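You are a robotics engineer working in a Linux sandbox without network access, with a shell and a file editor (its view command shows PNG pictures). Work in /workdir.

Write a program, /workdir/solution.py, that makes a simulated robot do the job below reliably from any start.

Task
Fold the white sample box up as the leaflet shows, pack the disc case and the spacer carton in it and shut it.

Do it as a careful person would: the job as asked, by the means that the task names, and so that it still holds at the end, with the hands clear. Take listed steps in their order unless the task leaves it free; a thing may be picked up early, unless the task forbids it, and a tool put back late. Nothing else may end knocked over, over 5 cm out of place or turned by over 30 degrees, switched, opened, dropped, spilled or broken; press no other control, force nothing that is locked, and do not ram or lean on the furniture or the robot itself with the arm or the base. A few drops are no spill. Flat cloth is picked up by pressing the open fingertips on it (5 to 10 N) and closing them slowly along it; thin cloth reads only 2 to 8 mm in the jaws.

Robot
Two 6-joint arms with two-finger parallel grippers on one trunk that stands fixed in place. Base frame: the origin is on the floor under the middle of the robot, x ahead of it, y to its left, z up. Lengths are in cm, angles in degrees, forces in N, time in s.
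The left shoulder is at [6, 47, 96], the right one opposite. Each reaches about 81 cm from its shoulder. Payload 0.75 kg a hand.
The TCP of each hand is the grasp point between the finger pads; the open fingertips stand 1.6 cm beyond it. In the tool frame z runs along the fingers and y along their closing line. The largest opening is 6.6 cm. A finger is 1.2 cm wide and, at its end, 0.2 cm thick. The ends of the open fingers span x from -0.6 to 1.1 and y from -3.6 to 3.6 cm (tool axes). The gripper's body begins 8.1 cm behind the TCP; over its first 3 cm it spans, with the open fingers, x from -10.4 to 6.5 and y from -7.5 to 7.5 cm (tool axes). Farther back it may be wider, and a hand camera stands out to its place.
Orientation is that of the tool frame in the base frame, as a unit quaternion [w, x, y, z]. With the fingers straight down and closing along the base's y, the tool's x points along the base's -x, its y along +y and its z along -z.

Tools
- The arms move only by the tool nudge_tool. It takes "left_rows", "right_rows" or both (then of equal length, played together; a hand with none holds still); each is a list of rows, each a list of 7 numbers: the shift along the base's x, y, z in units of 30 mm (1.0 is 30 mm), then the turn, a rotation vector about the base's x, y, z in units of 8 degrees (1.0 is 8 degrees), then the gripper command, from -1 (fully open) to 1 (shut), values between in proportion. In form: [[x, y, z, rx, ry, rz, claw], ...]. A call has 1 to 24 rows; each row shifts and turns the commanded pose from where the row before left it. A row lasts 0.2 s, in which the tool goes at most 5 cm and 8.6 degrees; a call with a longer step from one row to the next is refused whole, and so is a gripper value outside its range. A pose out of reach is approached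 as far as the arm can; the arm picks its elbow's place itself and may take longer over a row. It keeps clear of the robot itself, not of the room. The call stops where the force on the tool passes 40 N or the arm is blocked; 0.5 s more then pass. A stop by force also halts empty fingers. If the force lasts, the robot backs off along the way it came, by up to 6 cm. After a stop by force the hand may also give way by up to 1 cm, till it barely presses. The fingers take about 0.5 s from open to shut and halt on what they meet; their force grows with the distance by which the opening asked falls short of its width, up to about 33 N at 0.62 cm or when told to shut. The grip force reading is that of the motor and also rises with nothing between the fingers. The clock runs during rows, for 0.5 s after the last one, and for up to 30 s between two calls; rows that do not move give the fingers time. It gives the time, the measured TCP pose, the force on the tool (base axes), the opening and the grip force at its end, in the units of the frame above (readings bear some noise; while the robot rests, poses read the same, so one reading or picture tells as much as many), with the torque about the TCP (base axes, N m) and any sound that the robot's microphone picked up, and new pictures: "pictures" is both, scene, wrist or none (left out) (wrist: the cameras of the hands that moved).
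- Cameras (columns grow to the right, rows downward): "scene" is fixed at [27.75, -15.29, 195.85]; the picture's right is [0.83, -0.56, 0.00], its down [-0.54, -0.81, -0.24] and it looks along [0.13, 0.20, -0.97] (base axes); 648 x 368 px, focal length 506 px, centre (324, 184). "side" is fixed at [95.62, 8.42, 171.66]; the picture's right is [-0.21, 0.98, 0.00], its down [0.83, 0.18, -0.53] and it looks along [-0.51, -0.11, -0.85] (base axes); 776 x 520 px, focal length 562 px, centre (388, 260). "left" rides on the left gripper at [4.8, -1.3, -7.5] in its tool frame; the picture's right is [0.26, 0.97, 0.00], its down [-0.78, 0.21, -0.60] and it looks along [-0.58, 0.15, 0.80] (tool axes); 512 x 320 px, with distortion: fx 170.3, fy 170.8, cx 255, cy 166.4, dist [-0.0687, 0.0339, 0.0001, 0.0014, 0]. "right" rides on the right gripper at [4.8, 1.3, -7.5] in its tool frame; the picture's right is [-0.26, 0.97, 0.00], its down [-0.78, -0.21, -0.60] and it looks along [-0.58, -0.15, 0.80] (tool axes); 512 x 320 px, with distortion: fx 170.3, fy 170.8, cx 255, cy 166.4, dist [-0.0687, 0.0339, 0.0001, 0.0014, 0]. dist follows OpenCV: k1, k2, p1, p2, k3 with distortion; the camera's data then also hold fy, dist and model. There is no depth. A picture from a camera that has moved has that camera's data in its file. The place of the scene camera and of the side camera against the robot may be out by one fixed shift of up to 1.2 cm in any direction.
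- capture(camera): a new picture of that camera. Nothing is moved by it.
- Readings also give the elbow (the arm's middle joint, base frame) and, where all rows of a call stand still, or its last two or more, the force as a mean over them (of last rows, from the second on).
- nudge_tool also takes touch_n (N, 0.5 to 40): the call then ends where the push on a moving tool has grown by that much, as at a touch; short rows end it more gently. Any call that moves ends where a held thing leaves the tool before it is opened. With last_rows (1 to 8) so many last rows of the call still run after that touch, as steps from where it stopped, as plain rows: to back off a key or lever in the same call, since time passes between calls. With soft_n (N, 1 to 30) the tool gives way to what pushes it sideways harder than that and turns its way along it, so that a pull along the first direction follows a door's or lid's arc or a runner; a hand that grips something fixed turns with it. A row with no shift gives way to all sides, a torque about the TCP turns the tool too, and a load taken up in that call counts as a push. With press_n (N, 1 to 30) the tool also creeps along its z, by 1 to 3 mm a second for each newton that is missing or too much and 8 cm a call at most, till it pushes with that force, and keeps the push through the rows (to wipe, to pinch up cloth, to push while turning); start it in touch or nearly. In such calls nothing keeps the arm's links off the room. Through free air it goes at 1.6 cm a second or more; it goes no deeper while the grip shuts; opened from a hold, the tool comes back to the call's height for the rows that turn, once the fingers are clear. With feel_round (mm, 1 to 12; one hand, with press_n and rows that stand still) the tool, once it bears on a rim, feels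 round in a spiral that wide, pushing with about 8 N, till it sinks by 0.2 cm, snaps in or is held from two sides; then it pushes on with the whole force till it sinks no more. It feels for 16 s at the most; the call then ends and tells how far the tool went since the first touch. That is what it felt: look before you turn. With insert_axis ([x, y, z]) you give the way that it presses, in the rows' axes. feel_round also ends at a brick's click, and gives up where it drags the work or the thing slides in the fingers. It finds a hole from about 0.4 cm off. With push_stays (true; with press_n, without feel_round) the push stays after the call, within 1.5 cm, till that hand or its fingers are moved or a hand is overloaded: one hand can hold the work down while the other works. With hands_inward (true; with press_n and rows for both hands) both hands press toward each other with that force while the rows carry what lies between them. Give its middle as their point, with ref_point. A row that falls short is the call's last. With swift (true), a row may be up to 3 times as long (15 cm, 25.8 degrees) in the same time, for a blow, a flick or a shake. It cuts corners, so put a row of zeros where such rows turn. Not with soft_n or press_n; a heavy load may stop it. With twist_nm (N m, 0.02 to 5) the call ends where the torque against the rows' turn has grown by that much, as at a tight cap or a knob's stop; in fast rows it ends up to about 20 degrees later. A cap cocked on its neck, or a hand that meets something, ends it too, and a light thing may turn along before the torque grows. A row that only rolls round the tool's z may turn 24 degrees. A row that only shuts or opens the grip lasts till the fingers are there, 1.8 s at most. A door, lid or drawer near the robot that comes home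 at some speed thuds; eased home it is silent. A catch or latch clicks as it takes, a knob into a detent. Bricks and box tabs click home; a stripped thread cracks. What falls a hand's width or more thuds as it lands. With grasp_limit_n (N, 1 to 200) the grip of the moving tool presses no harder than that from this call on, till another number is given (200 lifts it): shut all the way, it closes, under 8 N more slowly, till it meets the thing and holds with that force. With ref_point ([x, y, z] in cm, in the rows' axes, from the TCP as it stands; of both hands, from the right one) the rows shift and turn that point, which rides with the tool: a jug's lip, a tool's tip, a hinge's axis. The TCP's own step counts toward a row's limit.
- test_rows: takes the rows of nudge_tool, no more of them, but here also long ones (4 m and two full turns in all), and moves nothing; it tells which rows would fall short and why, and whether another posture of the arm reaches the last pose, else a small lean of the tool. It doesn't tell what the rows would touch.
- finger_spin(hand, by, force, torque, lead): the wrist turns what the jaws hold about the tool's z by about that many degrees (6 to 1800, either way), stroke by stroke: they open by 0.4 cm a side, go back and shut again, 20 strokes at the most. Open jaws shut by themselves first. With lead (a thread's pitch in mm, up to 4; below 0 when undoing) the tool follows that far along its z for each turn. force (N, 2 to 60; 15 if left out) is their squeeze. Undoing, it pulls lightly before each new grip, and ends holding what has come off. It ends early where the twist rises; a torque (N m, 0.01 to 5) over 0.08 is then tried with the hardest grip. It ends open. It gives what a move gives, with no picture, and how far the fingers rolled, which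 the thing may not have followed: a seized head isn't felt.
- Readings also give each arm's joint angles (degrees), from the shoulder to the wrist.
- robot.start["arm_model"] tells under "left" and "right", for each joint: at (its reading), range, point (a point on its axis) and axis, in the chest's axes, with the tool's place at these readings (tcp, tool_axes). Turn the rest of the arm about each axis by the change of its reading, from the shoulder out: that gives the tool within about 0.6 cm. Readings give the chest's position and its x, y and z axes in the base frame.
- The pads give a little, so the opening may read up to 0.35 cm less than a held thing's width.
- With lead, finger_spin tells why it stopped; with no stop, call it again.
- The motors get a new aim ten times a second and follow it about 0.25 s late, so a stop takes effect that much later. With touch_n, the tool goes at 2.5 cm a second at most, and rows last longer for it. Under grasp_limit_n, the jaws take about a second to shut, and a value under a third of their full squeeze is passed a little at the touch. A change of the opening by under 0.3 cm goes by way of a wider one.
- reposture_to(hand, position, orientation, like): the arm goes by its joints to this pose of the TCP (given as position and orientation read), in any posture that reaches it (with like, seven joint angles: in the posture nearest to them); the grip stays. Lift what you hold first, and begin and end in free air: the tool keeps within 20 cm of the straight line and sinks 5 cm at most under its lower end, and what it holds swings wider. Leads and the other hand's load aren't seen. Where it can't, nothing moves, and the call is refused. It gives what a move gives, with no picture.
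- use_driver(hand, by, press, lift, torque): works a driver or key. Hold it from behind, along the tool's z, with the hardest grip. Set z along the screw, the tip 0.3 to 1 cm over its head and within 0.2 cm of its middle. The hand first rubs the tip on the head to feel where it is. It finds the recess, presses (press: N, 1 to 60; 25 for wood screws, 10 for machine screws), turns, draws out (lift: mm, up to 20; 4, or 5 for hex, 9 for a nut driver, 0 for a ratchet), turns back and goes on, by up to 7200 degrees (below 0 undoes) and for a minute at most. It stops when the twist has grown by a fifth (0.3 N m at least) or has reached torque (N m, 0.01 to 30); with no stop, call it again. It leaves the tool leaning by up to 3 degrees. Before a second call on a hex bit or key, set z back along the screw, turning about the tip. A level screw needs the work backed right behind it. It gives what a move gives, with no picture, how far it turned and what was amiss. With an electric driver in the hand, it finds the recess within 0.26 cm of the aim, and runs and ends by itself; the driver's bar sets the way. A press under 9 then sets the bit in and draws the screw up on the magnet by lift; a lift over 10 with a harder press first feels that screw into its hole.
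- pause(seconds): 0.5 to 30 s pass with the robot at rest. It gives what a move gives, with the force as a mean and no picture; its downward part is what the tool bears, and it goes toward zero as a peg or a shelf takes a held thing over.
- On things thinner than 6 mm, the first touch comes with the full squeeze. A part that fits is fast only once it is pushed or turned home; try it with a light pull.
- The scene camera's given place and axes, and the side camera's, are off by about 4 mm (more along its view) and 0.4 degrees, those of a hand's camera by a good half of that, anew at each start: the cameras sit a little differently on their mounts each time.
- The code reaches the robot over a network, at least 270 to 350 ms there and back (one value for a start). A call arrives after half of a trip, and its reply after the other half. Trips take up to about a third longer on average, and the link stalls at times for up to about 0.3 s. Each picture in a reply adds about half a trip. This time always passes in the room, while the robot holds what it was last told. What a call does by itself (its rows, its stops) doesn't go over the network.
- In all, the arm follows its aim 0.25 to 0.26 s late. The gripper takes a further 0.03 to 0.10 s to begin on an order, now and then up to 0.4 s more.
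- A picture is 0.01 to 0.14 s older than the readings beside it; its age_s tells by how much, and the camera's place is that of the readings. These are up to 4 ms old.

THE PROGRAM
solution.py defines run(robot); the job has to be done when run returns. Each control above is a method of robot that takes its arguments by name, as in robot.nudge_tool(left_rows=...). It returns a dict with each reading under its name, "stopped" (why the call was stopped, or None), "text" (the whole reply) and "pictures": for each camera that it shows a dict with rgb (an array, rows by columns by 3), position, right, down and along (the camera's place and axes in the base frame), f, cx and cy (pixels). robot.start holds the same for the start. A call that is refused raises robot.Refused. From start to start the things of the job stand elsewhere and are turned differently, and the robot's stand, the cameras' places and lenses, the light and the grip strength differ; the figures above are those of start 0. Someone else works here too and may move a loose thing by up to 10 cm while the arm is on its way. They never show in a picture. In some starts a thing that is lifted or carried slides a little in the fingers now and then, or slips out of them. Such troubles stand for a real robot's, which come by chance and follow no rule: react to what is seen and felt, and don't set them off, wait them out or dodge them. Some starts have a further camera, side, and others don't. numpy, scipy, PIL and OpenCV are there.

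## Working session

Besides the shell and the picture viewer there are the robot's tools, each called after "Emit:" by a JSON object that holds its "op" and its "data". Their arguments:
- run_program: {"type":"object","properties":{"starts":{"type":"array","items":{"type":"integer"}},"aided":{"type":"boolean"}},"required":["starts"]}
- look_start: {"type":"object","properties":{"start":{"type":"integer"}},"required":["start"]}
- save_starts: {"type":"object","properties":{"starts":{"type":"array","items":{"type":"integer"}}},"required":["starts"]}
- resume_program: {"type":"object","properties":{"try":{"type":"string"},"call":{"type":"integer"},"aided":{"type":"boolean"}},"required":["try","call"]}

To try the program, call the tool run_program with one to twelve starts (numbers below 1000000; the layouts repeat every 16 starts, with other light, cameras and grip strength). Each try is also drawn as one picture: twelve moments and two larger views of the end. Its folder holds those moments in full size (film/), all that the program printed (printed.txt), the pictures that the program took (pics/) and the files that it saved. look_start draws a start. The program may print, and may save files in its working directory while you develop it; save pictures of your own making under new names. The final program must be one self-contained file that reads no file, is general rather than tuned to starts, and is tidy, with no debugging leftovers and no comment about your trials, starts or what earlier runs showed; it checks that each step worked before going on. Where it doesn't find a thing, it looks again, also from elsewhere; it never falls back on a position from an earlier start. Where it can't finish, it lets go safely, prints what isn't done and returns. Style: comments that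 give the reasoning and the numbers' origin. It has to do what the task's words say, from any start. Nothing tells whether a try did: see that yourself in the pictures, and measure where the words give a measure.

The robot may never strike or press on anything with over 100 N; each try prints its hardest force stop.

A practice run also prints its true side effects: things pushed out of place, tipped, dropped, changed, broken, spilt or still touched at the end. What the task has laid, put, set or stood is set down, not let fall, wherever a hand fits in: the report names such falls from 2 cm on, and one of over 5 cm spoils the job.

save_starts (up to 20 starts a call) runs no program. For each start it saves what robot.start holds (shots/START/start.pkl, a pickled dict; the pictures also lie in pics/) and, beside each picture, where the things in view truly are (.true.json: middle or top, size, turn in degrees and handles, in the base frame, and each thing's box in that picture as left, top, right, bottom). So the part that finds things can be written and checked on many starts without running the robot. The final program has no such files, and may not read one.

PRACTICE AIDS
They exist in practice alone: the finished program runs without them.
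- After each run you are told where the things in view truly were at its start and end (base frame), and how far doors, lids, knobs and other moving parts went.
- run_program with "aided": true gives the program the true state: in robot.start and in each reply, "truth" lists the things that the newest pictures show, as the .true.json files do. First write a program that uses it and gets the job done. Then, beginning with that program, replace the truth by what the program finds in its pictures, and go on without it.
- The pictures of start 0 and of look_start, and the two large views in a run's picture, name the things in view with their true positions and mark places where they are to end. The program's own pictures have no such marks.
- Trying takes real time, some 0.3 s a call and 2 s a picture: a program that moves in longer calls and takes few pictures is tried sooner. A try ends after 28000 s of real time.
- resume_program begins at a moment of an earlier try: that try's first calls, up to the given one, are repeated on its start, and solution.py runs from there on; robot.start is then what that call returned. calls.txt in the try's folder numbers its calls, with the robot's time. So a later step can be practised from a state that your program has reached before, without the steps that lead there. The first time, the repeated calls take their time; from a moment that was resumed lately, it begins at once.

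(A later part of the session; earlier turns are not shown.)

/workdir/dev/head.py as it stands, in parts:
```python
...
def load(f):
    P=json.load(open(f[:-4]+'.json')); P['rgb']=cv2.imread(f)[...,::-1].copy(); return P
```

```bash
cd /workdir; ls; ls src dev runs; wc -l src/* dev/*.py; cat src/a_base.py src/b_arm.py
```

```text
dev
pics
runs
shots
solution.py
src
start0
dev:
a.png
b.png
ba.py
build.sh
devlib.py
e.py
err.pkl
fit.py
fit2.py
fit3.py
fit4.py
geom.py
head.py
kin.py
last.sh
lib0.py
m0.png
m1.png
m2.png
mont.py
rect.py
rect2.py
rock.py
t1.py
t2.py
t3.py
t4.py
t5.py
t6.py
tips.py
views.pkl
vis0.py

runs:
002_start7
003_start9
004_start9
005_start9
006_start12
006_start9
007_start12
008_start13
009_start9
010_start9
011_start9
012_start9
013_start5
014_start13

src:
a_base.py
b_arm.py
c_box.py
d_vision.py
e_rig.py
   54 src/a_base.py
  135 src/b_arm.py
  105 src/c_box.py
  293 src/d_vision.py
   76 src/e_rig.py
   57 dev/ba.py
   77 dev/devlib.py
   31 dev/e.py
   23 dev/fit.py
   22 dev/fit2.py
   13 dev/fit3.py
   11 dev/fit4.py
   21 dev/geom.py
    5 dev/head.py
   22 dev/kin.py
   74 dev/lib0.py
   12 dev/mont.py
   12 dev/rect.py
   17 dev/rect2.py
   34 dev/rock.py
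   20 dev/t1.py
   50 dev/t2.py
    6 dev/t3.py
   13 dev/t4.py
   19 dev/t5.py
   63 dev/t6.py
   15 dev/tips.py
   68 dev/vis0.py
 1348 total
"""Folds the white sample box, packs the disc case and the spacer carton, and shuts the lid.

Units are cm, N and degrees, except for joint angles and filter states (radians).
"""
import cv2
import numpy as np
from scipy.ndimage import map_coordinates
from scipy.spatial.transform import Rotation

EX, EY, EZ = np.eye(3)
HANDS = ("left", "right")


class Failed(Exception):
    """A step that could not be done; its text is printed at the end."""


def vec(*values):
    return np.array(values, float)


def unit(v):
    v = np.asarray(v, float)
    return v / np.linalg.norm(v)


def turn(rotvec):
    """Rotation matrix of a rotation vector in radians."""
    return cv2.Rodrigues(np.asarray(rotvec, float))[0]


def rot(axis, degrees):
    return turn(unit(axis) * np.radians(degrees))


def rotvec(matrix):
    return Rotation.from_matrix(matrix).as_rotvec()


def cross(a, b):
    """Like np.cross for arrays of 3-vectors, but several times faster on small ones."""
    return a[..., [1, 2, 0]] * b[..., [2, 0, 1]] - a[..., [2, 0, 1]] * b[..., [1, 2, 0]]


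def frame(z, y):
    """Tool axes with the fingers along z and their closing line as near to y as may be."""
    z = unit(z)
    y = unit(np.asarray(y, float) - z * np.dot(y, z))
    return np.array([cross(y, z), y, z]).T


def wrap(degrees):
    return (degrees + 180) % 360 - 180


# ---------------------------------------------------------------- the arms

JOINTS = [0, 1, 3, 4, 5, 6]     # the third of the seven readings belongs to no joint
TIP = vec(0.37, 0, 1.6)         # midway between the fingertips, from the TCP; x as the pictures show it
OPEN = 6.6
# Joint stiffness in N cm per radian, measured as motor torque over (aim - reading).
STIFFNESS = vec(8600, 26500, 22700, 2000, 10000, 1000)


class Arm:
    """Kinematics of one arm, and the aim that its motors were last given.

    A pose is that of the point midway between the fingertips. With all readings at zero the arm
    points straight up, and its joints turn about z, y, y, z, y, z.
    """

    def __init__(self, name, start):
        model = start["arm_model"][name]
        home, axes, points = (np.array(model[k], float)[JOINTS] for k in ("at", "axis", "point"))
        self.name = name
        self.sense = np.sign(axes[0, 2])            # the left arm is the mirror image of the right
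        self.shoulder = points[1] + start["chest position"]
        self.upper = (points[2] - points[1]) @ rot(EZ, self.sense * home[0]) @ rot(EY, home[1]) * [1, 0, 1]
        self.forearm = np.linalg.norm(points[4] - points[2])
        self.hand = TIP + EZ * np.linalg.norm(model["tcp"] - points[4])
        self.limits = np.radians(model["range"])[JOINTS]
        self.error = np.zeros(6)     # true joint angles minus read ones, as the cameras tell
        self.trim = np.zeros((2, 6))  # what the feed-forward has missed, going down and going up
        self.heading = np.zeros(6)   # per joint, -1..1: the side on which friction is being met
        self.came = np.zeros(6)      # the heading with which the last move ended
        self.opening = OPEN          # as asked
        self.load = np.zeros(3)      # force that the hand is asked to exert
        self.read(start)
        self.goal = self.q.copy()    # joint readings that the arm is meant to have
        self.aim = None              # unknown until the first absolute move

    def links(self, q):
        """Pose, and the direction of and a point on each joint's axis."""
        up = self.sense * EZ
        R, p = np.eye(3), self.shoulder
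        axes, points = np.empty((6, 3)), np.empty((6, 3))
        for i, (axis, link) in enumerate(((up, 0), (EY, self.upper), (EY, EZ * self.forearm), (up, 0), (EY, 0),
                                          (up, self.hand))):
            axes[i], points[i] = R @ axis, p
            R = R @ turn(axis * q[i])
            p = p + R @ (link * np.ones(3))
        return p, R, axes, points

    def fk(self, q):
        p, R, axes, points = self.links(q)
        return p, R, np.vstack([cross(axes, p - points).T, axes.T])

    def ik(self, p, R, near=None):
        """Joint angles for a pose, elbow up, the wrist's in the posture next to near; or None."""
        x, y, z = p - R @ self.hand - self.shoulder
        out, upper, slant = np.hypot(x, y), np.linalg.norm(self.upper), np.arctan2(self.upper[0], self.upper[2])
        cosine = (out ** 2 + z ** 2 - upper ** 2 - self.forearm ** 2) / (2 * upper * self.forearm)
        if abs(cosine) >= 1:
            return None
        waist, bend = np.arctan2(y, x), np.arccos(cosine)
        lift = np.arctan2(out, z) - np.arctan2(self.forearm * np.sin(bend), upper + self.forearm * cosine)
        M = (turn(EZ * waist) @ turn(EY * (lift + bend))).T @ R
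        roll, pitch, spin = np.arctan2(M[1, 2], M[0, 2]), np.arccos(np.clip(M[2, 2], -1, 1)), np.arctan2(M[2, 1], -M[2, 0])
        q = vec(waist * self.sense, lift - slant, bend + slant, roll * self.sense, pitch, spin * self.sense)
        if near is not None:
            other = q * [1, 1, 1, 1, -1, 1] + [0, 0, 0, np.pi, 0, np.pi]
            q = min((near + (c - near + np.pi) % (2 * np.pi) - np.pi for c in (q, other)),
                    key=lambda c: np.abs(c - near).sum())
        return q

    def read(self, reply):
        """The joint readings are rounded to 0.1 degree (1 mm); the pose readings are finer."""
        w, x, y, z = reply[self.name + "_orientation"]
        R = Rotation.from_quat([x, y, z, w]).as_matrix()
        p = np.array(reply[self.name + "_position"]) + R @ TIP
        q = np.radians(reply[self.name + "_joint angles"])[JOINTS]
        p1, R1, J = self.fk(q)
        weight = vec(1, 1, 1, 10, 10, 10)
        J = J * weight[:, None]
        self.q = q + np.linalg.solve(J.T @ J + np.eye(6), J.T @ (np.r_[p - p1, rotvec(R @ R1.T)] * weight))
        self.gap = reply[self.name + "_opening"]
        self.force = np.array(reply[self.name + "_force"], float)

    def pose(self):
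        """Where the fingertips truly are, as far as is known."""
        return self.fk(self.q + self.error)[:2]

    def target(self):
        return self.fk(self.goal + self.error)[:2]

    def slack(self, q):
        """Sag and friction of each joint, as the angle by which the aim has to lead.

        Fitted to free moves; the shoulder's share grows with the lever of the hand's weight.
        """
        p, R, axes, points = self.links(q)
        lever = cross(axes[1], p - 13.6 * R[:, 2] - points[1])[2] / 50
        sag = vec(0, 0.47 + 1.73 * lever, -0.35, 0, 0, 0)
        friction = vec(0.12, 0.17 + 0.76 * abs(lever), 0.5, 0.25, 0.3, 0.25)
        return np.radians(sag), np.radians(friction)

    @staticmethod
    def sides(heading):
        return np.array([1 - heading, 1 + heading]) / 2

    def aim_for(self, q, load):
        sag, friction = self.slack(q)
        push = self.fk(q)[2][:3].T @ load / STIFFNESS
        return self.fk(q + sag + friction * self.heading + push + (self.trim * self.sides(self.heading)).sum(0))[:2]

    def learn(self):
        """After a move in free air: adjusts the feed-forward by what the arm has missed."""
        miss = self.goal - self.q
        self.trim = np.clip(self.trim + 0.7 * miss * self.sides(self.came) * np.abs(self.came), -0.02, 0.02)

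    def rows_to(self, q, opening, load):
        """Rows (mostly one) that lead the aim to where the arm comes to rest at readings q."""
        self.heading = np.clip(self.heading + (q - self.goal) / np.radians(0.08), -1, 1)
        self.goal, self.opening, self.load = q, opening, load
        (p0, R0), (p1, R1) = self.aim, self.aim_for(q, load)
        self.aim = p1, R1
        shift = (p1 - R1 @ TIP) - (p0 - R0 @ TIP)
        spin = np.degrees(rotvec(R1 @ R0.T))
        n = int(max(np.linalg.norm(shift) / 4.9, np.linalg.norm(spin) / 8.5)) + 1
        claw = float(np.clip(1 - 2 * opening / OPEN, -1, 1))
        return [[*map(float, shift / 3 / n), *map(float, spin / 8 / n), claw]] * n

    def rows_to_rest(self):
        """A joint whose aim stays at the edge of its friction creeps on by 1 mm a second. So
        the aim waits one row for the arm to arrive and then returns to the middle."""
        rows = self.rows_to(self.goal, self.opening, self.load)
        self.came, self.heading = self.heading, np.zeros(6)
        return rows + self.rows_to(self.goal, self.opening, self.load)
```

```bash
cd /workdir; cat src/c_box.py src/d_vision.py
```

```text
# ---------------------------------------------------------------- the box

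CARD = 0.3      # thickness of the board; every hinge lies in its middle
TABLE = 74.0


def make_panels():
    """The blank lying flat: name -> (parent, point on the hinge, outward direction, outline).

    The box frame has its origin on the table under the floor's middle, y toward the lid and x
    toward the right side. The sizes were measured in close pictures of the blank.
    """
    def both(half):
        return half + [(-x, y) for x, y in half[::-1]]

    panels = {
        "floor": (None, (0, 0), (0, 0), both([(9.15, -9.15), (9.15, 9.15)])),
        "front": ("floor", (0, -9.15), (0, -1), both([(9.15, -14.24), (9.15, -9.15)])),
        "top": ("front", (0, -14.24), (0, -1), both([(8.65, -14.93), (8.65, -14.24)])),
        "inner": ("top", (0, -14.93), (0, -1), both([(3.2, -19.73), (3.2, -20.02), (6.85, -20.02), (6.85, -19.73),
                                                     (8.65, -19.73), (8.65, -14.93)])),
        "back": ("floor", (0, 9.15), (0, 1), both([(9.15, 9.15), (9.15, 14.27)])),
        "lid": ("back", (0, 14.27), (0, 1), both([(8.7, 14.27), (8.7, 31.6)])),
        "tuck": ("lid", (0, 31.6), (0, 1), both([(8.3, 31.6), (7.1, 35.9)])),
    }
    for name, s in (("right", 1), ("left", -1)):
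        def mirrored(outline, t=1):
            return [(s * x, t * y) for x, y in outline][::s * t]

        ear = [(9.45, 8.8), (14.0, 8.8), (14.0, 13.2), (13.0, 14.63), (9.45, 14.63)]
        panels[name + " side"] = ("floor", (s * 9.15, 0), (s, 0),
                                  mirrored([(9.15, -8.8), (14.2, -8.8), (14.2, 8.8), (9.15, 8.8)]))
        panels[name + " front ear"] = (name + " side", (s * 11.7, -8.8), (0, -1), mirrored(ear, -1))
        panels[name + " back ear"] = (name + " side", (s * 11.7, 8.8), (0, 1), mirrored(ear))
        panels[name + " wing"] = ("lid", (s * 8.7, 23), (s, 0), mirrored(
            [(8.7, 14.7), (10.5, 15.6), (12.0, 17.3), (12.9, 19.3), (12.9, 29.4), (8.7, 31.0)]))
    return {name: (parent, vec(*hinge, CARD / 2), vec(*out, 0), np.array(outline, float))
            for name, (parent, hinge, out, outline) in panels.items()}


PANELS = make_panels()
NAMES = list(PANELS)
HINGES = NAMES[1:]


def fold(angles):
    """For each panel, the rotation and shift from flat coordinates to the box frame."""
    placed = {"floor": (np.eye(3), np.zeros(3))}
    for name in HINGES:
        parent, hinge, out, _ = PANELS[name]
        R0, t0 = placed[parent]
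        R = R0 @ rot(cross(out, EZ), angles.get(name, 0))
        placed[name] = R, R0 @ hinge + t0 - R @ hinge
    return placed


def chain(name):
    """The hinges between a panel and the floor."""
    return [] if name == "floor" else [name] + chain(PANELS[name][0])


def make_edges(spacing=0.45):
    """Points along the cut edges: panel index, place on the flat blank, outward normal."""
    rows = []
    for index, (name, (_, _, _, outline)) in enumerate(PANELS.items()):
        joints = [PANELS[n] for n in HINGES if n == name or PANELS[n][0] == name]
        for a, b in zip(outline, np.roll(outline, -1, 0)):
            length = np.linalg.norm(b - a)
            along = (b - a) / length
            creased = any(max(abs((e - hinge[:2]) @ out[:2]) for e in (a, b)) < 0.02 for _, hinge, out, _ in joints)
            if length > 1.2 and not creased:
                n = int(length / spacing)
                rows += [(index, *(a + (b - a) * (k + 0.5) / n), CARD / 2, along[1], -along[0], 0) for k in range(n)]
    rows = np.array(rows)
    return rows[:, 0].astype(int), rows[:, 1:4], rows[:, 4:7]


EDGE_PANEL, EDGE_POINT, EDGE_NORMAL = make_edges()


def inside(outline, xy):
    """Which of the points lie in the polygon."""
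    a, b = outline, np.roll(outline, -1, 0)
    x, y = xy[:, :1], xy[:, 1:2]
    spans = (a[:, 1] > y) != (b[:, 1] > y)
    at = a[:, 0] + (y - a[:, 1]) * (b[:, 0] - a[:, 0]) / (b[:, 1] - a[:, 1] + 1e-12)
    return (spans & (x < at)).sum(1) % 2 == 1


def first_hit(placed, eye, points):
    """For rays from eye through points: the nearest panel met (-1: none) and how far along."""
    hit, reach = np.full(len(points), -1), np.full(len(points), np.inf)
    for index, name in enumerate(NAMES):
        R, t = placed[name]
        e, d = (eye - t) @ R, (points - eye) @ R
        outline = PANELS[name][3]
        for face in (0, CARD):
            s = (face - e[2]) / (d[:, 2] + 1e-12)
            xy = e[:2] + s[:, None] * d[:, :2]
            near = np.flatnonzero((s > 0) & (s < reach) & (xy > outline.min(0)).all(1) & (xy < outline.max(0)).all(1))
            near = near[inside(outline, xy[near])]
            hit[near], reach[near] = index, s[near]
    return hit, reach


# ---------------------------------------------------------------- seeing

class View:
    """One picture with its camera's data; R and p are the camera's axes and place."""

    def __init__(self, name, picture):
        self.name = name
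        self.rgb = np.asarray(picture["rgb"], np.float32)
        self.given = np.array([picture[k] for k in ("right", "down", "along")], float).T, vec(*picture["position"])
        self.R, self.p = self.given
        self.focal = vec(picture["f"], picture.get("fy", picture["f"]))
        self.centre = vec(picture["cx"], picture["cy"])
        self.dist = picture.get("dist", np.zeros(5))
        # Blue sets white board off best against brown wood. The robot is nearly black.
        blue = cv2.GaussianBlur(self.rgb[..., 2], (0, 0), 0.7)
        self.white = np.percentile(blue, 95)
        self.shade = np.log(blue + 0.1 * self.white)
        smooth = cv2.GaussianBlur(self.rgb, (0, 0), 1)
        dark = smooth.max(2) + 1.5 * (smooth[..., 0] - smooth[..., 2]).clip(0) < 0.36 * self.white
        self.dark = cv2.dilate(dark.astype(np.uint8), np.ones((5, 5)))

    def pixels(self, points):
        local = (points - self.p) @ self.R
        x, y = (np.clip(local[..., i] / np.maximum(local[..., 2], 0.1), -3, 3) for i in (0, 1))
        k1, k2, p1, p2, k3 = self.dist
        r2 = x * x + y * y
        s = 1 + r2 * (k1 + r2 * (k2 + r2 * k3))
        bent = x * s + 2 * p1 * x * y + p2 * (r2 + 2 * x * x), y * s + p1 * (r2 + 2 * y * y) + 2 * p2 * x * y
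        return np.stack(bent, -1) * self.focal + self.centre

    def shows(self, uv, margin=3):
        return (uv > margin).all(-1) & (uv < vec(*self.rgb.shape[1::-1]) - 1 - margin).all(-1)

    def sample(self, image, uv, order=1):
        return map_coordinates(image, [uv[..., 1], uv[..., 0]], order=order, mode="nearest")


def make_finger_outline():
    """Points on the open fingers' outline near their tips, as the hand's camera sees it: place
    (from the point between the tips), direction of the edge, and a point inside that finger."""
    rows = []
    for s in (1, -1):
        for start, way in (((0.48, 3.54, 0), (0.44, 0.78, -2)), ((0.48, 3.3, 0), (-0.8, 0, 0)),
                           ((-0.48, 3.3, 0), (-0.87, 0.22, -2.5))):
            start, way = vec(*start) * [1, s, 1], vec(*way) * [1, s, 1]
            rows += [(start + k * way, unit(way), vec(0, 3.7 * s, -1)) for k in np.linspace(0.2, 1, 7)]
    return np.array(rows).transpose(1, 0, 2)


FINGER_OUTLINE = make_finger_outline()


class Tracker:
    """A Kalman filter over the box, its hinges, the arms' joint errors and the cameras' mounts.

    It is fed with the distances between the edges of the modelled box and those in a picture.
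    """

    STEP = 0.5      # px between the samples across an edge

    def __init__(self, arms):
        self.arms = arms
        degree = np.radians(1)
        self.play = vec(0.15, 0.15, 0.2, 0.5, 0.5, 0.6) * degree
        spreads = {"box": vec(1, 1, 0.3, 3 * degree), "hinges": np.full(len(HINGES), 0.2 * degree)}
        for hand in HANDS:
            spreads[hand + " zero"] = vec(1.5, 1, 1.5, 3.5, 3, 3) * degree
            spreads[hand + " play"] = self.play
            spreads[hand] = np.r_[[0.25] * 3, [0.2 * degree] * 3]
        for camera in ("scene", "side"):
            spreads[camera] = np.r_[[0.7] * 3, [0.3 * degree] * 3]
        ends = np.cumsum([len(s) for s in spreads.values()])
        self.at = {name: slice(end - len(s), end) for (name, s), end in zip(spreads.items(), ends)}
        self.P = np.diag(np.concatenate(list(spreads.values())) ** 2)
        self.x = np.zeros(len(self.P))
        self.x[2] = TABLE
        self.seen_at = {hand: arms[hand].q.copy() for hand in HANDS}
        self.rng = np.random.default_rng(0)

    # -- what is believed

    def box(self):
        """Axes and origin of the box frame."""
        return turn(EZ * self.x[3]), self.x[:3].copy()

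    def angles(self):
        return dict(zip(HINGES, np.degrees(self.x[self.at["hinges"]])))

    def index(self, hinge):
        return self.at["hinges"].start + HINGES.index(hinge)

    def placed(self, angles=None):
        """For each panel, the rotation and shift from flat coordinates to the base frame."""
        B, c = self.box()
        return {name: (B @ R, B @ t + c) for name, (R, t) in fold({**self.angles(), **(angles or {})}).items()}

    def expect(self, hinge, angle, spread):
        i = self.index(hinge)
        self.P[i, :] = self.P[:, i] = 0
        self.x[i], self.P[i, i] = np.radians(angle), np.radians(spread) ** 2

    def disturb(self, shift, spin):
        """The box may have slid by about this much."""
        self.P[[0, 1, 3], [0, 1, 3]] += vec(shift, shift, np.radians(spin)) ** 2

    def age(self, hand, least=0.0):
        """The play in the joints is taken up anew as an arm moves or is loaded."""
        q, part = self.arms[hand].q, self.at[hand + " play"]
        keep = np.exp(-np.degrees(np.linalg.norm(q - self.seen_at[hand])) / 60 - least)
        self.seen_at[hand] = q.copy()
        self.x[part] *= keep
        self.P[part, :] *= keep
        self.P[:, part] *= keep
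        self.P[part, part] += np.diag(self.play ** 2 * (1 - keep ** 2))
        self.publish()

    def publish(self):
        for hand in HANDS:
            self.arms[hand].error = self.x[self.at[hand + " zero"]] + self.x[self.at[hand + " play"]]

    # -- measuring

    def aim(self, view):
        """Puts the view's camera where it is believed to be.

        Returns the twists (turn, shift at the origin) by which each state moves the camera.
        """
        twists = np.zeros((len(self.x), 6))
        R, p = view.given
        if view.name in HANDS:
            arm = self.arms[view.name]
            p0, R0 = arm.links(arm.q)[:2]
            p1, R1, axes, points = arm.links(arm.q + arm.error)
            R, p = R1 @ R0.T @ R, p1 + R1 @ R0.T @ (p - p0)
            for part in (" zero", " play"):
                twists[self.at[view.name + part]] = np.hstack([axes, cross(points, axes)])
        mount = self.x[self.at[view.name]]
        view.R, view.p = R @ turn(mount[3:]), p + R @ mount[:3]
        twists[self.at[view.name]] = np.block([[np.zeros((3, 3)), R.T], [R.T, cross(view.p, R.T)]])
        return twists

    def outline(self, view, placed):
        """The visible silhouette points: place, pixel, outward normal in the picture, panel, and
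        whether the table (not another panel) lies behind them."""
        R = np.array([placed[n][0] for n in NAMES])[EDGE_PANEL]
        X = np.einsum("nij,nj->ni", R, EDGE_POINT) + np.array([placed[n][1] for n in NAMES])[EDGE_PANEL]
        out, up = np.einsum("nij,nj->ni", R, EDGE_NORMAL), R[:, :, 2]
        along, ray = cross(up, out), X - view.p
        across = cross(along, ray)
        across /= np.linalg.norm(across, axis=1)[:, None]
        across *= np.sign((across * out).sum(1))[:, None]
        X = X + up * (CARD / 2 * np.sign((across * up).sum(1)))[:, None]
        uv = view.pixels(X)
        tangent = view.pixels(X + 0.05 * along) - uv
        normal = tangent[:, ::-1] * [1, -1] / (np.linalg.norm(tangent, axis=1)[:, None] + 1e-9)
        normal *= np.sign(((view.pixels(X + 0.05 * across) - uv) * normal).sum(1))[:, None]
        keep = np.flatnonzero(view.shows(uv) & (ray @ view.R[:, 2] > 2))
        distance = np.linalg.norm(ray[keep], axis=1)
        beside = X[keep] + across[keep] * (2.5 * distance / view.focal[0])[:, None]
        reach = first_hit(placed, view.p, beside)[1]
        behind = (reach - 1) * distance
        free = behind > 0.6
        keep = keep[free]
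        return X[keep], uv[keep], normal[keep], EDGE_PANEL[keep], np.isinf(behind[free])

    def gradients(self, view, twists, placed, X, uv, normal, panel):
        """How far each state moves each point across its edge, in px."""
        g = np.stack([((view.pixels(X + 0.01 * e) - uv) * normal).sum(1) / 0.01 for e in np.eye(3)], 1)
        lever = np.hstack([cross(X, g), g])
        J = -lever @ twists.T
        J[:, :3] += g
        J[:, 3] += lever @ np.r_[EZ, cross(self.x[:3], EZ)]
        for name in HINGES:
            _, hinge, out, _ = PANELS[name]
            R, t = placed[name]
            axis = R @ cross(out, EZ)
            moved = np.isin(panel, [i for i, other in enumerate(NAMES) if name in chain(other)])
            J[:, self.index(name)] = moved * (lever @ np.r_[axis, cross(R @ hinge + t, axis)])
        return J

    def profiles(self, view, uv, normal, on_table, radius):
        """Edge strength (0..1) across each point, out to radius px on either side."""
        offsets = np.arange(-radius, radius + 0.1, self.STEP)
        grid = uv[:, None] + normal[:, None] * offsets[:, None]
        slope = -np.gradient(view.sample(view.shade, grid), self.STEP, axis=1)
        # Against wood the board is brighter by half or more; against board only shading differs.
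        strength = np.where(on_table[:, None], np.maximum(slope, 0) / 0.12, np.abs(slope) / 0.04)
        strength[(view.sample(view.dark, grid, 0) > 0) | ~view.shows(grid, 1)] = 0
        return offsets, strength

    def search(self, J, offsets, strength, root, prior):
        """The shift of the state, within its uncertainty, that lays most points on edges."""
        U, size, Vt = np.linalg.svd(J @ root, full_matrices=False)
        n = max(1, min(8, int((size > 0.5 * len(J) ** 0.5).sum())))
        moves, best = U[:, :n] * size[:n], np.zeros(n)
        rows = np.arange(len(J))
        for scale in (1.3, 0.6, 0.3, 0.15):
            blur = max(1.0, 0.22 * scale * size[0] / len(J) ** 0.5) / self.STEP
            field = cv2.dilate(np.minimum(strength, 1), np.ones((1, int(blur) | 1)))
            field = cv2.GaussianBlur(field, (2 * int(2 * blur) + 1, 1), blur)
            tries = best + scale * self.rng.standard_normal((1200, n))
            tries[0] = best
            at = np.rint((tries @ moves.T - offsets[0]) / self.STEP).astype(int).clip(0, len(offsets) - 1)
            score = field[rows, at].sum(1) - 0.3 * ((tries + Vt[:n] @ prior) ** 2).sum(1)
            best = tries[score.argmax()]
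        return Vt[:n].T @ best

    def find_fingers(self, view):
        """Tells where a hand's camera sits, from the outline of the open fingers in its picture."""
        arm, part = self.arms[view.name], self.at[view.name]
        if np.trace(self.P[part, part][:3, :3]) < 0.07 ** 2:
            return
        self.aim(view)
        p, R = arm.pose()
        X, along, core = (a @ R.T for a in FINGER_OUTLINE)
        X, shift = X + p, np.zeros(3)
        image = cv2.GaussianBlur(view.rgb.max(2), (0, 0), 0.6)
        for radius in (10, 7, 4, 2.5, 2):
            uv = view.pixels(X - view.R @ shift)
            normal = (view.pixels(X - view.R @ shift + 0.05 * along) - uv)[:, ::-1] * [1, -1]
            normal *= (np.sign(((uv - view.pixels(core + p - view.R @ shift)) * normal).sum(1))
                       / np.linalg.norm(normal, axis=1))[:, None]
            offsets = np.arange(-radius, radius + 0.1, 0.25)
            slope = np.gradient(view.sample(image, uv[:, None] + normal[:, None] * offsets[:, None], 3), axis=1)
            miss, found = offsets[slope.argmax(1)], slope.max(1) > 0.02 * view.white
            J = np.stack([((view.pixels(X - view.R @ (shift + 0.01 * e)) - uv) * normal).sum(1) / 0.01 for e in np.eye(3)], 1)
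            step = np.zeros(3)
            for _ in range(4):
                weight = found / (1 + ((miss - J @ step) / (radius / 5)) ** 2)
                H = J.T @ (J * weight[:, None]) + 4 * np.eye(3)
                step = np.linalg.solve(H, J.T @ (weight * miss))
            shift += step
        if (found & (np.abs(miss - J @ step) < 0.7)).mean() > 0.8:
            rows = np.eye(len(self.x))[part][:3]
            gain = self.P @ rows.T @ np.linalg.inv(rows @ self.P @ rows.T + np.linalg.inv(H) + 0.02 ** 2 * np.eye(3))
            self.x += gain @ shift
            self.P -= gain @ rows @ self.P
            self.publish()

    def update(self, view):
        """Fits the model to a picture. Returns the share of the expected edge points that were
        found, and their number; a fit that finds too few changes nothing."""
        if view.name in HANDS:
            self.age(view.name, 0.15)
        start = self.x.copy()
        values, vectors = np.linalg.eigh(self.P)
        root = vectors * np.sqrt(np.maximum(values, 0))
        z = np.zeros(len(start))        # the change of the state, in standard deviations
        for radius in (None, None, 6, 4, 3, 2.5):
            twists, placed = self.aim(view), self.placed()
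            X, uv, normal, panel, on_table = self.outline(view, placed)
            if len(X) < 15:
                found = np.zeros(0, bool)
                break
            J = self.gradients(view, twists, placed, X, uv, normal, panel)
            A = J @ root
            if radius is None:
                spread = np.linalg.norm(A, axis=1).mean()
                if spread > 1.2:
                    offsets, strength = self.profiles(view, uv, normal, on_table, int(min(70, 4 * spread + 4)))
                    z = z + self.search(J, offsets, strength, root, z)
            else:
                offsets, strength = self.profiles(view, uv, normal, on_table, radius)
                rows = np.arange(len(X))
                peak = (strength * np.exp(-0.5 * (offsets / radius) ** 2)).argmax(1).clip(1, len(offsets) - 2)
                for _ in range(2):
                    peak = (peak - 1 + strength[rows[:, None], peak[:, None] + [-1, 0, 1]].argmax(1)).clip(1, len(offsets) - 2)
                a, b, c = (strength[rows, peak + k] for k in (-1, 0, 1))
                found = (b > 0.35) & (b >= a) & (b >= c) & (a > 0) & (c > 0)
                miss = offsets[peak] + self.STEP * 0.5 * (a - c) / np.minimum(a - 2 * b + c, -1e-9) * found
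                step = np.zeros(len(z))
                for _ in range(5):
                    # Neighbouring points share their errors, so each counts as 1 px uncertain.
                    weight = found * np.minimum(b, 1) / (1 + ((miss - A @ step) / (radius / 4)) ** 2)
                    H = A.T @ (A * weight[:, None]) + np.eye(len(z))
                    step = np.linalg.solve(H, A.T @ (weight * miss) - z)
                z = z + step
                found &= np.abs(miss - A @ step) < 1.2
            self.x = start + root @ z
            self.publish()
        clear = view.sample(view.dark, uv, 0) == 0
        share = found.sum() / max(1, clear.sum())
        self.last = uv, found, z
        if found.sum() < 20 or share < 0.45:
            self.x = start
            self.publish()
            self.aim(view)
            return 0.0, int(found.sum())
        self.P = root @ np.linalg.solve(H, root.T)
        self.aim(view)
        return share, int(found.sum())
```

```bash
cd /workdir; cat src/e_rig.py dev/devlib.py dev/e.py dev/rock.py dev/build.sh dev/last.sh dev/head.py
```

```text
# ---------------------------------------------------------------- moving

class Rig:
    """Both arms, the cameras and the tracker."""

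    def __init__(self, robot):
        self.robot = robot
        self.arms = {hand: Arm(hand, robot.start) for hand in HANDS}
        self.tracker = Tracker(self.arms)
        self.reply = robot.start

    def take(self, reply):
        self.reply = reply
        for hand, arm in self.arms.items():
            arm.read(reply)
            self.tracker.age(hand)

    def swing(self, hand, q):
        """Goes by the joints to readings q. This also makes the aim known again."""
        arm = self.arms[hand]
        arm.heading = np.sign(q - arm.q)
        arm.goal, arm.load = q, np.zeros(3)
        arm.aim = p, R = arm.aim_for(q, arm.load)
        x, y, z, w = Rotation.from_matrix(R).as_quat().tolist()
        self.take(self.robot.reposture_to(hand=hand, position=(p - R @ TIP).tolist(), orientation=[w, x, y, z],
                                          like=np.insert(np.degrees(q), 2, 0).tolist()))

    def rows(self, hand, way, step=2.0):
        """Rows along waypoints (place, axes, opening, load); None keeps a value as it is."""
        arm, rows = self.arms[hand], []
        for point in way:
            now = (*arm.target(), arm.opening, arm.load)
            p, R, opening, load = (b if a is None else a for a, b in zip([*point] + [None] * 4, now))
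            spin = rotvec(R @ now[1].T)
            n = int(max(np.linalg.norm(p - now[0]) / step, np.degrees(np.linalg.norm(spin)) / min(7, 3.5 * step))) + 1
            for s in np.arange(1, n + 1) / n:
                q = arm.ik(now[0] + s * (p - now[0]), turn(s * spin) @ now[1], arm.goal + arm.error)
                if q is None:
                    raise Failed("a pose is out of the %s arm's reach" % hand)
                rows += arm.rows_to(q - arm.error, now[2] + s * (opening - now[2]), now[3] + s * (load - now[3]))
        return rows + arm.rows_to_rest()

    def play(self, rows, **options):
        """Plays rows for one or both hands; the shorter list is filled with standing rows."""
        n = max(len(r) for r in rows.values())
        rows = {hand: r + [[0] * 6 + r[-1][6:]] * (n - len(r)) for hand, r in rows.items()}
        for i in range(0, n, 24):
            self.take(self.robot.nudge_tool(**{hand + "_rows": r[i:i + 24] for hand, r in rows.items()}, **options))
            if self.reply["stopped"]:
                raise Failed("the arm was stopped: " + self.reply["stopped"])

    def move(self, hand, *way, step=2.0, **options):
        self.play({hand: self.rows(hand, way, step)}, **options)

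    def settle(self, hand, p=None, R=None, within=0.1):
        """Brings a hand in free air to rest at its target."""
        arm = self.arms[hand]
        p0, R0 = arm.target()
        p, R = p0 if p is None else p, R0 if R is None else R
        if np.linalg.norm(p - p0) > 0.02 or np.linalg.norm(R - R0) > 0.002:
            self.move(hand, (p, R))
        for _ in range(4):
            if np.linalg.norm(arm.pose()[0] - p) < within:
                break
            arm.learn()
            arm.goal = arm.q.copy()
            self.move(hand, (p, R))

    def look(self, camera):
        view = View(camera, self.robot.capture(camera=camera)["pictures"][camera])
        if camera in HANDS and self.arms[camera].gap > OPEN - 0.05 and not self.arms[camera].load.any():
            self.tracker.find_fingers(view)
        self.fit = self.tracker.update(view)
        return view


# ================================================================ development only
import pickle, base64, zlib, time
np.set_printoptions(precision=2,suppress=True,linewidth=220)
TN={'front wall':'front','wall top':'top','inner wall':'inner','back wall':'back','lid flap':'tuck','left lid wing':'left wing','right lid wing':'right wing'}
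def short(n):
    n=n.replace('white sample box','box').replace('box ',''); return TN.get(n,n)
class Spy:
    """Wraps the robot: keeps truth, counts calls, logs."""
    def __init__(s,robot):
        s.robot=robot; s.start=robot.start; s.Refused=robot.Refused; s.T={}; s.n=0; s.L=[]; s.rig=None; s.note(robot.start)
    def note(s,r):
        for t in r.get('truth') or []: s.T[short(t['name'])]=t
    def __getattr__(s,name):
        f=getattr(s.robot,name)
        def g(**kw):
            r=f(**kw); s.n+=1; s.note(r)
            if name!='capture':
                extra=[x for x in r['text'].split('\n') if not x.startswith(('left_','right_','chest','t:','right joints','left joints'))]
                if extra: print('   #%d'%s.n,' | '.join(extra)[:260])
                if s.rig: s.L.append(dict(n=s.n,name=name,r={k:v for k,v in r.items() if k not in('pictures','text','truth')},hands=[h for h in HANDS if h+'_rows' in kw or kw.get('hand')==h],
                    arms={h:dict(aim=a.aim,goal=a.goal,heading=a.heading,load=a.load,error=a.error) for h,a in s.rig.arms.items()}))
            return r
        return g
    def dump(s): pickle.dump((s.start.get('arm_model'),s.L),open('log.pkl','wb'))
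    def angles(s): return {k:t['now'] for k,t in s.T.items() if 'now' in t}
def fmt(d,lim=0.7): return ' '.join('%s=%.0f'%(''.join(w[0] for w in k.split()).upper() if ' ' in k else k,v) for k,v in d.items() if abs(v)>lim)
def W(g,*p):
    B,c=g.tracker.box(); return c+B@vec(*p)
def inbox(g,p):
    B,c=g.tracker.box(); return (p-c)@B
def rep(g,h,tag=''):
    a=g.arms[h]; B,c=g.tracker.box(); p,R=a.pose(); T=g.robot.T.get('box')
    print('#%d'%g.robot.n,tag,h[0],'tip',inbox(g,p),'miss',(p-a.target()[0])@B,'F',(a.force@B).round(1),'gap',a.gap,g.reply[h+'_grip_force'],fmt(g.robot.angles()),T and (T['centre'][:2],T['yaw'],T['tilt']))
def truth_angles(g,sd=1.):
    for k,v in g.robot.angles().items():
        if k in HINGES: g.tracker.expect(k,v,sd if abs(v)>.5 else .2)
def truth_box(g):
    T=g.robot.T['box']; g.tracker.x[:4]=[*T['centre'][:2],74,np.radians(T['yaw'])]
def draw(g,view,name):
    im=view.rgb[...,::-1].astype('u1'); im=cv2.resize(im,None,fx=2,fy=2,interpolation=cv2.INTER_CUBIC); uv,found,_=g.tracker.last
    for u,f in zip(uv,found): cv2.circle(im,(int(u[0]*2+1),int(u[1]*2+1)),1,(0,200,0) if f else (0,0,255),-1)
    cv2.imwrite(name+'.jpg',im)
def begin(robot,cls=None):
    spy=Spy(robot); cls=cls or Rig
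    if 'STATE' in globals() and robot.start['t']>0:
        d,spy.n,T=dec(pickle.loads(zlib.decompress(base64.b64decode(STATE))),{}); g=cls.__new__(cls); g.__dict__.update(d); g.robot=spy; spy.T={**T,**spy.T}; g.resumed=True
    else: g=cls(spy); g.resumed=False
    spy.rig=g; return g
def save(g,name):
    r=g.robot; d={k:v for k,v in g.__dict__.items() if k!='robot'}; d['reply']={k:v for k,v in d['reply'].items() if k not in('pictures','truth')}
    open('state_%s.pkl'%name,'wb').write(dumps((d,r.n,r.T))); print('STATE',name,'call',r.n)
def enc(o,memo):
    if type(o).__name__ in('Arm','Tracker','Item') :
        if id(o) not in memo: memo[id(o)]=m={'__cls__':type(o).__name__}; m.update({k:enc(v,memo) for k,v in o.__dict__.items()})
        return memo[id(o)]
    if isinstance(o,dict): return {k:enc(v,memo) for k,v in o.items()}
    if isinstance(o,(list,tuple)): return type(o)(enc(v,memo) for v in o)
    return o
def dec(o,memo):
    if isinstance(o,dict) and '__cls__' in o:
        if id(o) not in memo:
            c=globals()[o['__cls__']]; memo[id(o)]=m=c.__new__(c); m.__dict__.update({k:dec(v,memo) for k,v in o.items() if k!='__cls__'})
        return memo[id(o)]
    if isinstance(o,dict): return {k:dec(v,memo) for k,v in o.items()}
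    if isinstance(o,(list,tuple)): return type(o)(dec(v,memo) for v in o)
    return o
def dumps(o): return pickle.dumps(enc(o,{}))
_look=Rig.look
def look(g,camera,*a,**k):
    arm=g.arms.get(camera); p0=arm and inbox(g,arm.pose()[0]); T=g.tracker
    v=_look(g,camera,*a,**k); draw(g,v,'v%03d%s'%(g.robot.n,camera[0]))
    if g.__dict__.get('quiet'): pass
    elif arm: print('   look#%d'%g.robot.n,camera[0],'%.2f %d'%g.fit,'moved',inbox(g,arm.pose()[0])-p0,'mount',T.x[T.at[camera]][:3],'%.2f'%np.trace(T.P[T.at[camera],T.at[camera]])**.5)
    else: print('   look#%d'%g.robot.n,camera,'%.2f %d'%g.fit,T.x[:3],np.degrees(T.x[3]).round(1))
    return v
Rig.look=look
DOWN=frame([0,0,-1],[0,1,0])
def okq(a,poses):
    q=None; cost=0
    for p,R in poses:
        q1=a.ik(p,R,q)
        if q1 is None or (q1<a.limits[:,0]+.15).any() or (q1>a.limits[:,1]-.15).any() or q1[2]<.6 or abs(q1[4])<.25: return None
        if q is None: q0=q1
        q=q1
    return q0
def park(g,h): g.swing(h,g.arms[h].ik(vec(35,35 if h=='left' else -35,95),DOWN))
def run(robot):
    g=begin(robot); g.quiet=1; spy=g.robot; truth_box(g); rng=np.random.default_rng(0); V=[]
    try:
        for h in HANDS: park(g,h)
        g.look('scene')
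        for h,ys in(('left',(12,20,27,33)),('right',(2,-8,-15))):
            a=g.arms[h]
            for y in ys:
                for x in(-9,0,7):
                    for k in range(2):
                        for i in range(200):
                            R=rot(EZ,rng.uniform(0,360))@DOWN@rot(EY,rng.uniform(5,38)); p=W(g,x,y,rng.uniform(3,9)); q=okq(a,[(p,R)])
                            if q is not None and (p-14*R[:,2])[0]<52: break
                        else: continue
                        try: g.swing(h,q)
                        except spy.Refused as e: print(e); continue
                        g.move(h,()); v=g.look(h); B,c=g.tracker.box()
                        V.append((h,dict(rgb=v.rgb.astype('u1'),right=EX,down=EY,along=EZ,position=EZ,f=v.focal[0],fy=v.focal[1],cx=v.centre[0],cy=v.centre[1],dist=v.dist),B.T@v.R,(v.p-c)@B))
            park(g,h)
        pickle.dump(V,open('views.pkl','wb'))
    finally: spy.dump()
def rock(g,h,flap,along,L,press=15,grip=6,phi1=25,phi2=33,step=2,leans=(0,10,20,30,40),phi0=-2.6,n=5):
    a=g.arms[h]; spy=g.robot; A=min(1.2,6.6-.45-L)
    def hf():
        par,hinge,out,_=PANELS[flap]; R,t=g.tracker.placed()[par]; o=R@out; return R@hinge+t+cross(o,EZ)*along,o,cross(o,EZ)
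    def pose(phi,gap,lift=0):
        H,o,t=hf(); R=rot(t,phi)@rot(o,lean)@frame(-EZ,flip*o); I=H-A*o+EZ*(0.15+lift)
        y=R[:,1]*flip; low=R[:,0]*0.48*np.sign(-R[2,0]) if abs(lean)>1 else 0*EZ
        return I+y*gap/2-low,R
    q=None
    for lean,flip in[(s*l,f) for l in leans for s in(1,-1) for f in(1,-1)]:
        q=okq(a,[pose(phi0,6.6,6),pose(0,6.6),pose(15,6),pose(phi2,6,0),pose(phi2,1,0),pose(phi2,6,6)])
        if q is not None: break
    print('=====',h,flap,'lean',lean,flip,press,grip,step,q)
    if q is None: return
    g.swing(h,q); g.settle(h); v=g.look(h)
    g.settle(h,*pose(phi0,6.6,1.5)); v=g.look(h)
    g.settle(h,*pose(phi0,6.6,.6))
    g.move(h,pose(phi0,6.6),(None,None,None,-press*EZ),step=.4); rep(g,h,'down')
    for k in range(n):
        th=np.radians(spy.angles()[flap]); d=A+L*np.cos(th)
        g.move(h,(*pose(phi0,d),d-1.),(),(),(),grasp_limit_n=grip if k==0 else 8); rep(g,h,'shut')
        if np.degrees(th)>42:
            for gap in(3.5,2.5,A+.4): 
                if gap<d: g.move(h,(*pose(0,gap),gap),(),()); rep(g,h,'gap %.1f'%gap)
            for phi in(15,phi2): g.move(h,(*pose(phi,gap),gap-.3),(),()); rep(g,h,'phi %d'%phi)
        else:
            ph=phi1 if k==0 else phi2; way=[]
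            for phi in np.linspace(0,ph,5)[1:]:
                f=np.radians(phi); t=th+1.23*f; d=A*np.cos(f)+L*np.cos(t-f); way.append((*pose(phi,d),d-1.))
            g.move(h,*way,step=step); rep(g,h,'phi %d'%phi)
        g.move(h,(*pose(phi,6.6),6.6),step=1); g.move(h,pose(phi0,6.6)); rep(g,h,'back')
        if spy.angles()[flap]>75: break
    g.move(h,(*pose(0,6.6),6.6,0*EZ),pose(0,6.6,7)); rep(g,h,'away'); truth_angles(g); g.tracker.disturb(.5,2)
    g.take(spy.pause(seconds=10)); rep(g,h,'wait'); v=g.look(h); draw(g,v,'w%d'%spy.n)
#!/bin/bash
# build.sh [statefile]
cd /workdir; cat src/[a-y]_*.py dev/devlib.py dev/e.py > solution.py
if [ -n "$1" ]; then python -c "
import sys,zlib,base64
print('STATE=%r'%base64.b64encode(zlib.compress(open(sys.argv[1],'rb').read())).decode())" $1 >> solution.py; fi
python -c "import ast;ast.parse(open('solution.py').read())"
#!/bin/bash
cd /workdir; d=$(ls -dt runs/* | head -1); echo $d; cat $d/printed.txt | cut -c1-${1:-220}; ls $d/pics | grep png | tr '\n' ' '
import sys,glob,json,pickle,time
exec(''.join(open(f).read() for f in sorted(glob.glob('/workdir/src/[a-y]_*.py'))))
np.set_printoptions(precision=2,suppress=True,linewidth=200)
def load(f):
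    P=json.load(open(f[:-4]+'.json')); P['rgb']=cv2.imread(f)[...,::-1].copy(); return P
```

View /workdir/start0/pics/000_side.png

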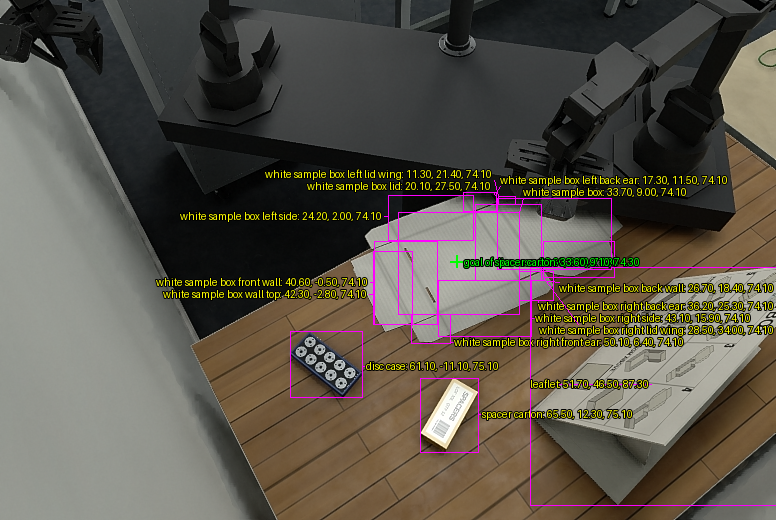

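```bash
cd /workdir; python -c "
import json
d=json.load(open('shots/9/pics/000_scene.true.json'))
for t in d: print(t)
" | cut -c1-420; ls shots/9 shots/9/pics; cat dev/mont.py; ls runs/014_start13 | head -20
```

```text
time_s
things
shots/9:
pics
start.pkl

shots/9/pics:
000_left.json
000_left.png
000_left.true.json
000_right.json
000_right.png
000_right.true.json
000_scene.json
000_scene.png
000_scene.true.json
000_side.json
000_side.png
000_side.true.json
import sys,cv2,glob,numpy as np,os
# usage: mont.py cols scale gain files...
cols=int(sys.argv[1]); sc=float(sys.argv[2]); gam=float(sys.argv[3]); fs=sys.argv[4:]
ims=[]
for f in fs:
    im=cv2.imread(f); im=(255*(im/255.)**gam).astype(np.uint8)
    im=cv2.resize(im,None,fx=sc,fy=sc,interpolation=cv2.INTER_CUBIC if sc>1 else cv2.INTER_AREA)
    cv2.putText(im,os.path.basename(f)[:-4],(4,14),0,.5,(0,0,255),1); ims.append(im)
h=max(i.shape[0] for i in ims); w=max(i.shape[1] for i in ims)
ims=[cv2.copyMakeBorder(i,0,h-i.shape[0],0,w-i.shape[1],cv2.BORDER_CONSTANT) for i in ims]
while len(ims)%cols: ims.append(ims[0]*0)
cv2.imwrite('/workdir/dev/a.png',np.vstack([np.hstack(ims[j:j+cols]) for j in range(0,len(ims),cols)]))
calls.txt
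film
film.png
log.pkl
pics
printed.txt
solution.py
v003s.jpg
v006l.jpg
v009l.jpg
v012l.jpg
v015l.jpg
v018l.jpg
v021l.jpg
v024l.jpg
v027l.jpg
v030l.jpg
v033l.jpg
v036l.jpg
v039l.jpg
```

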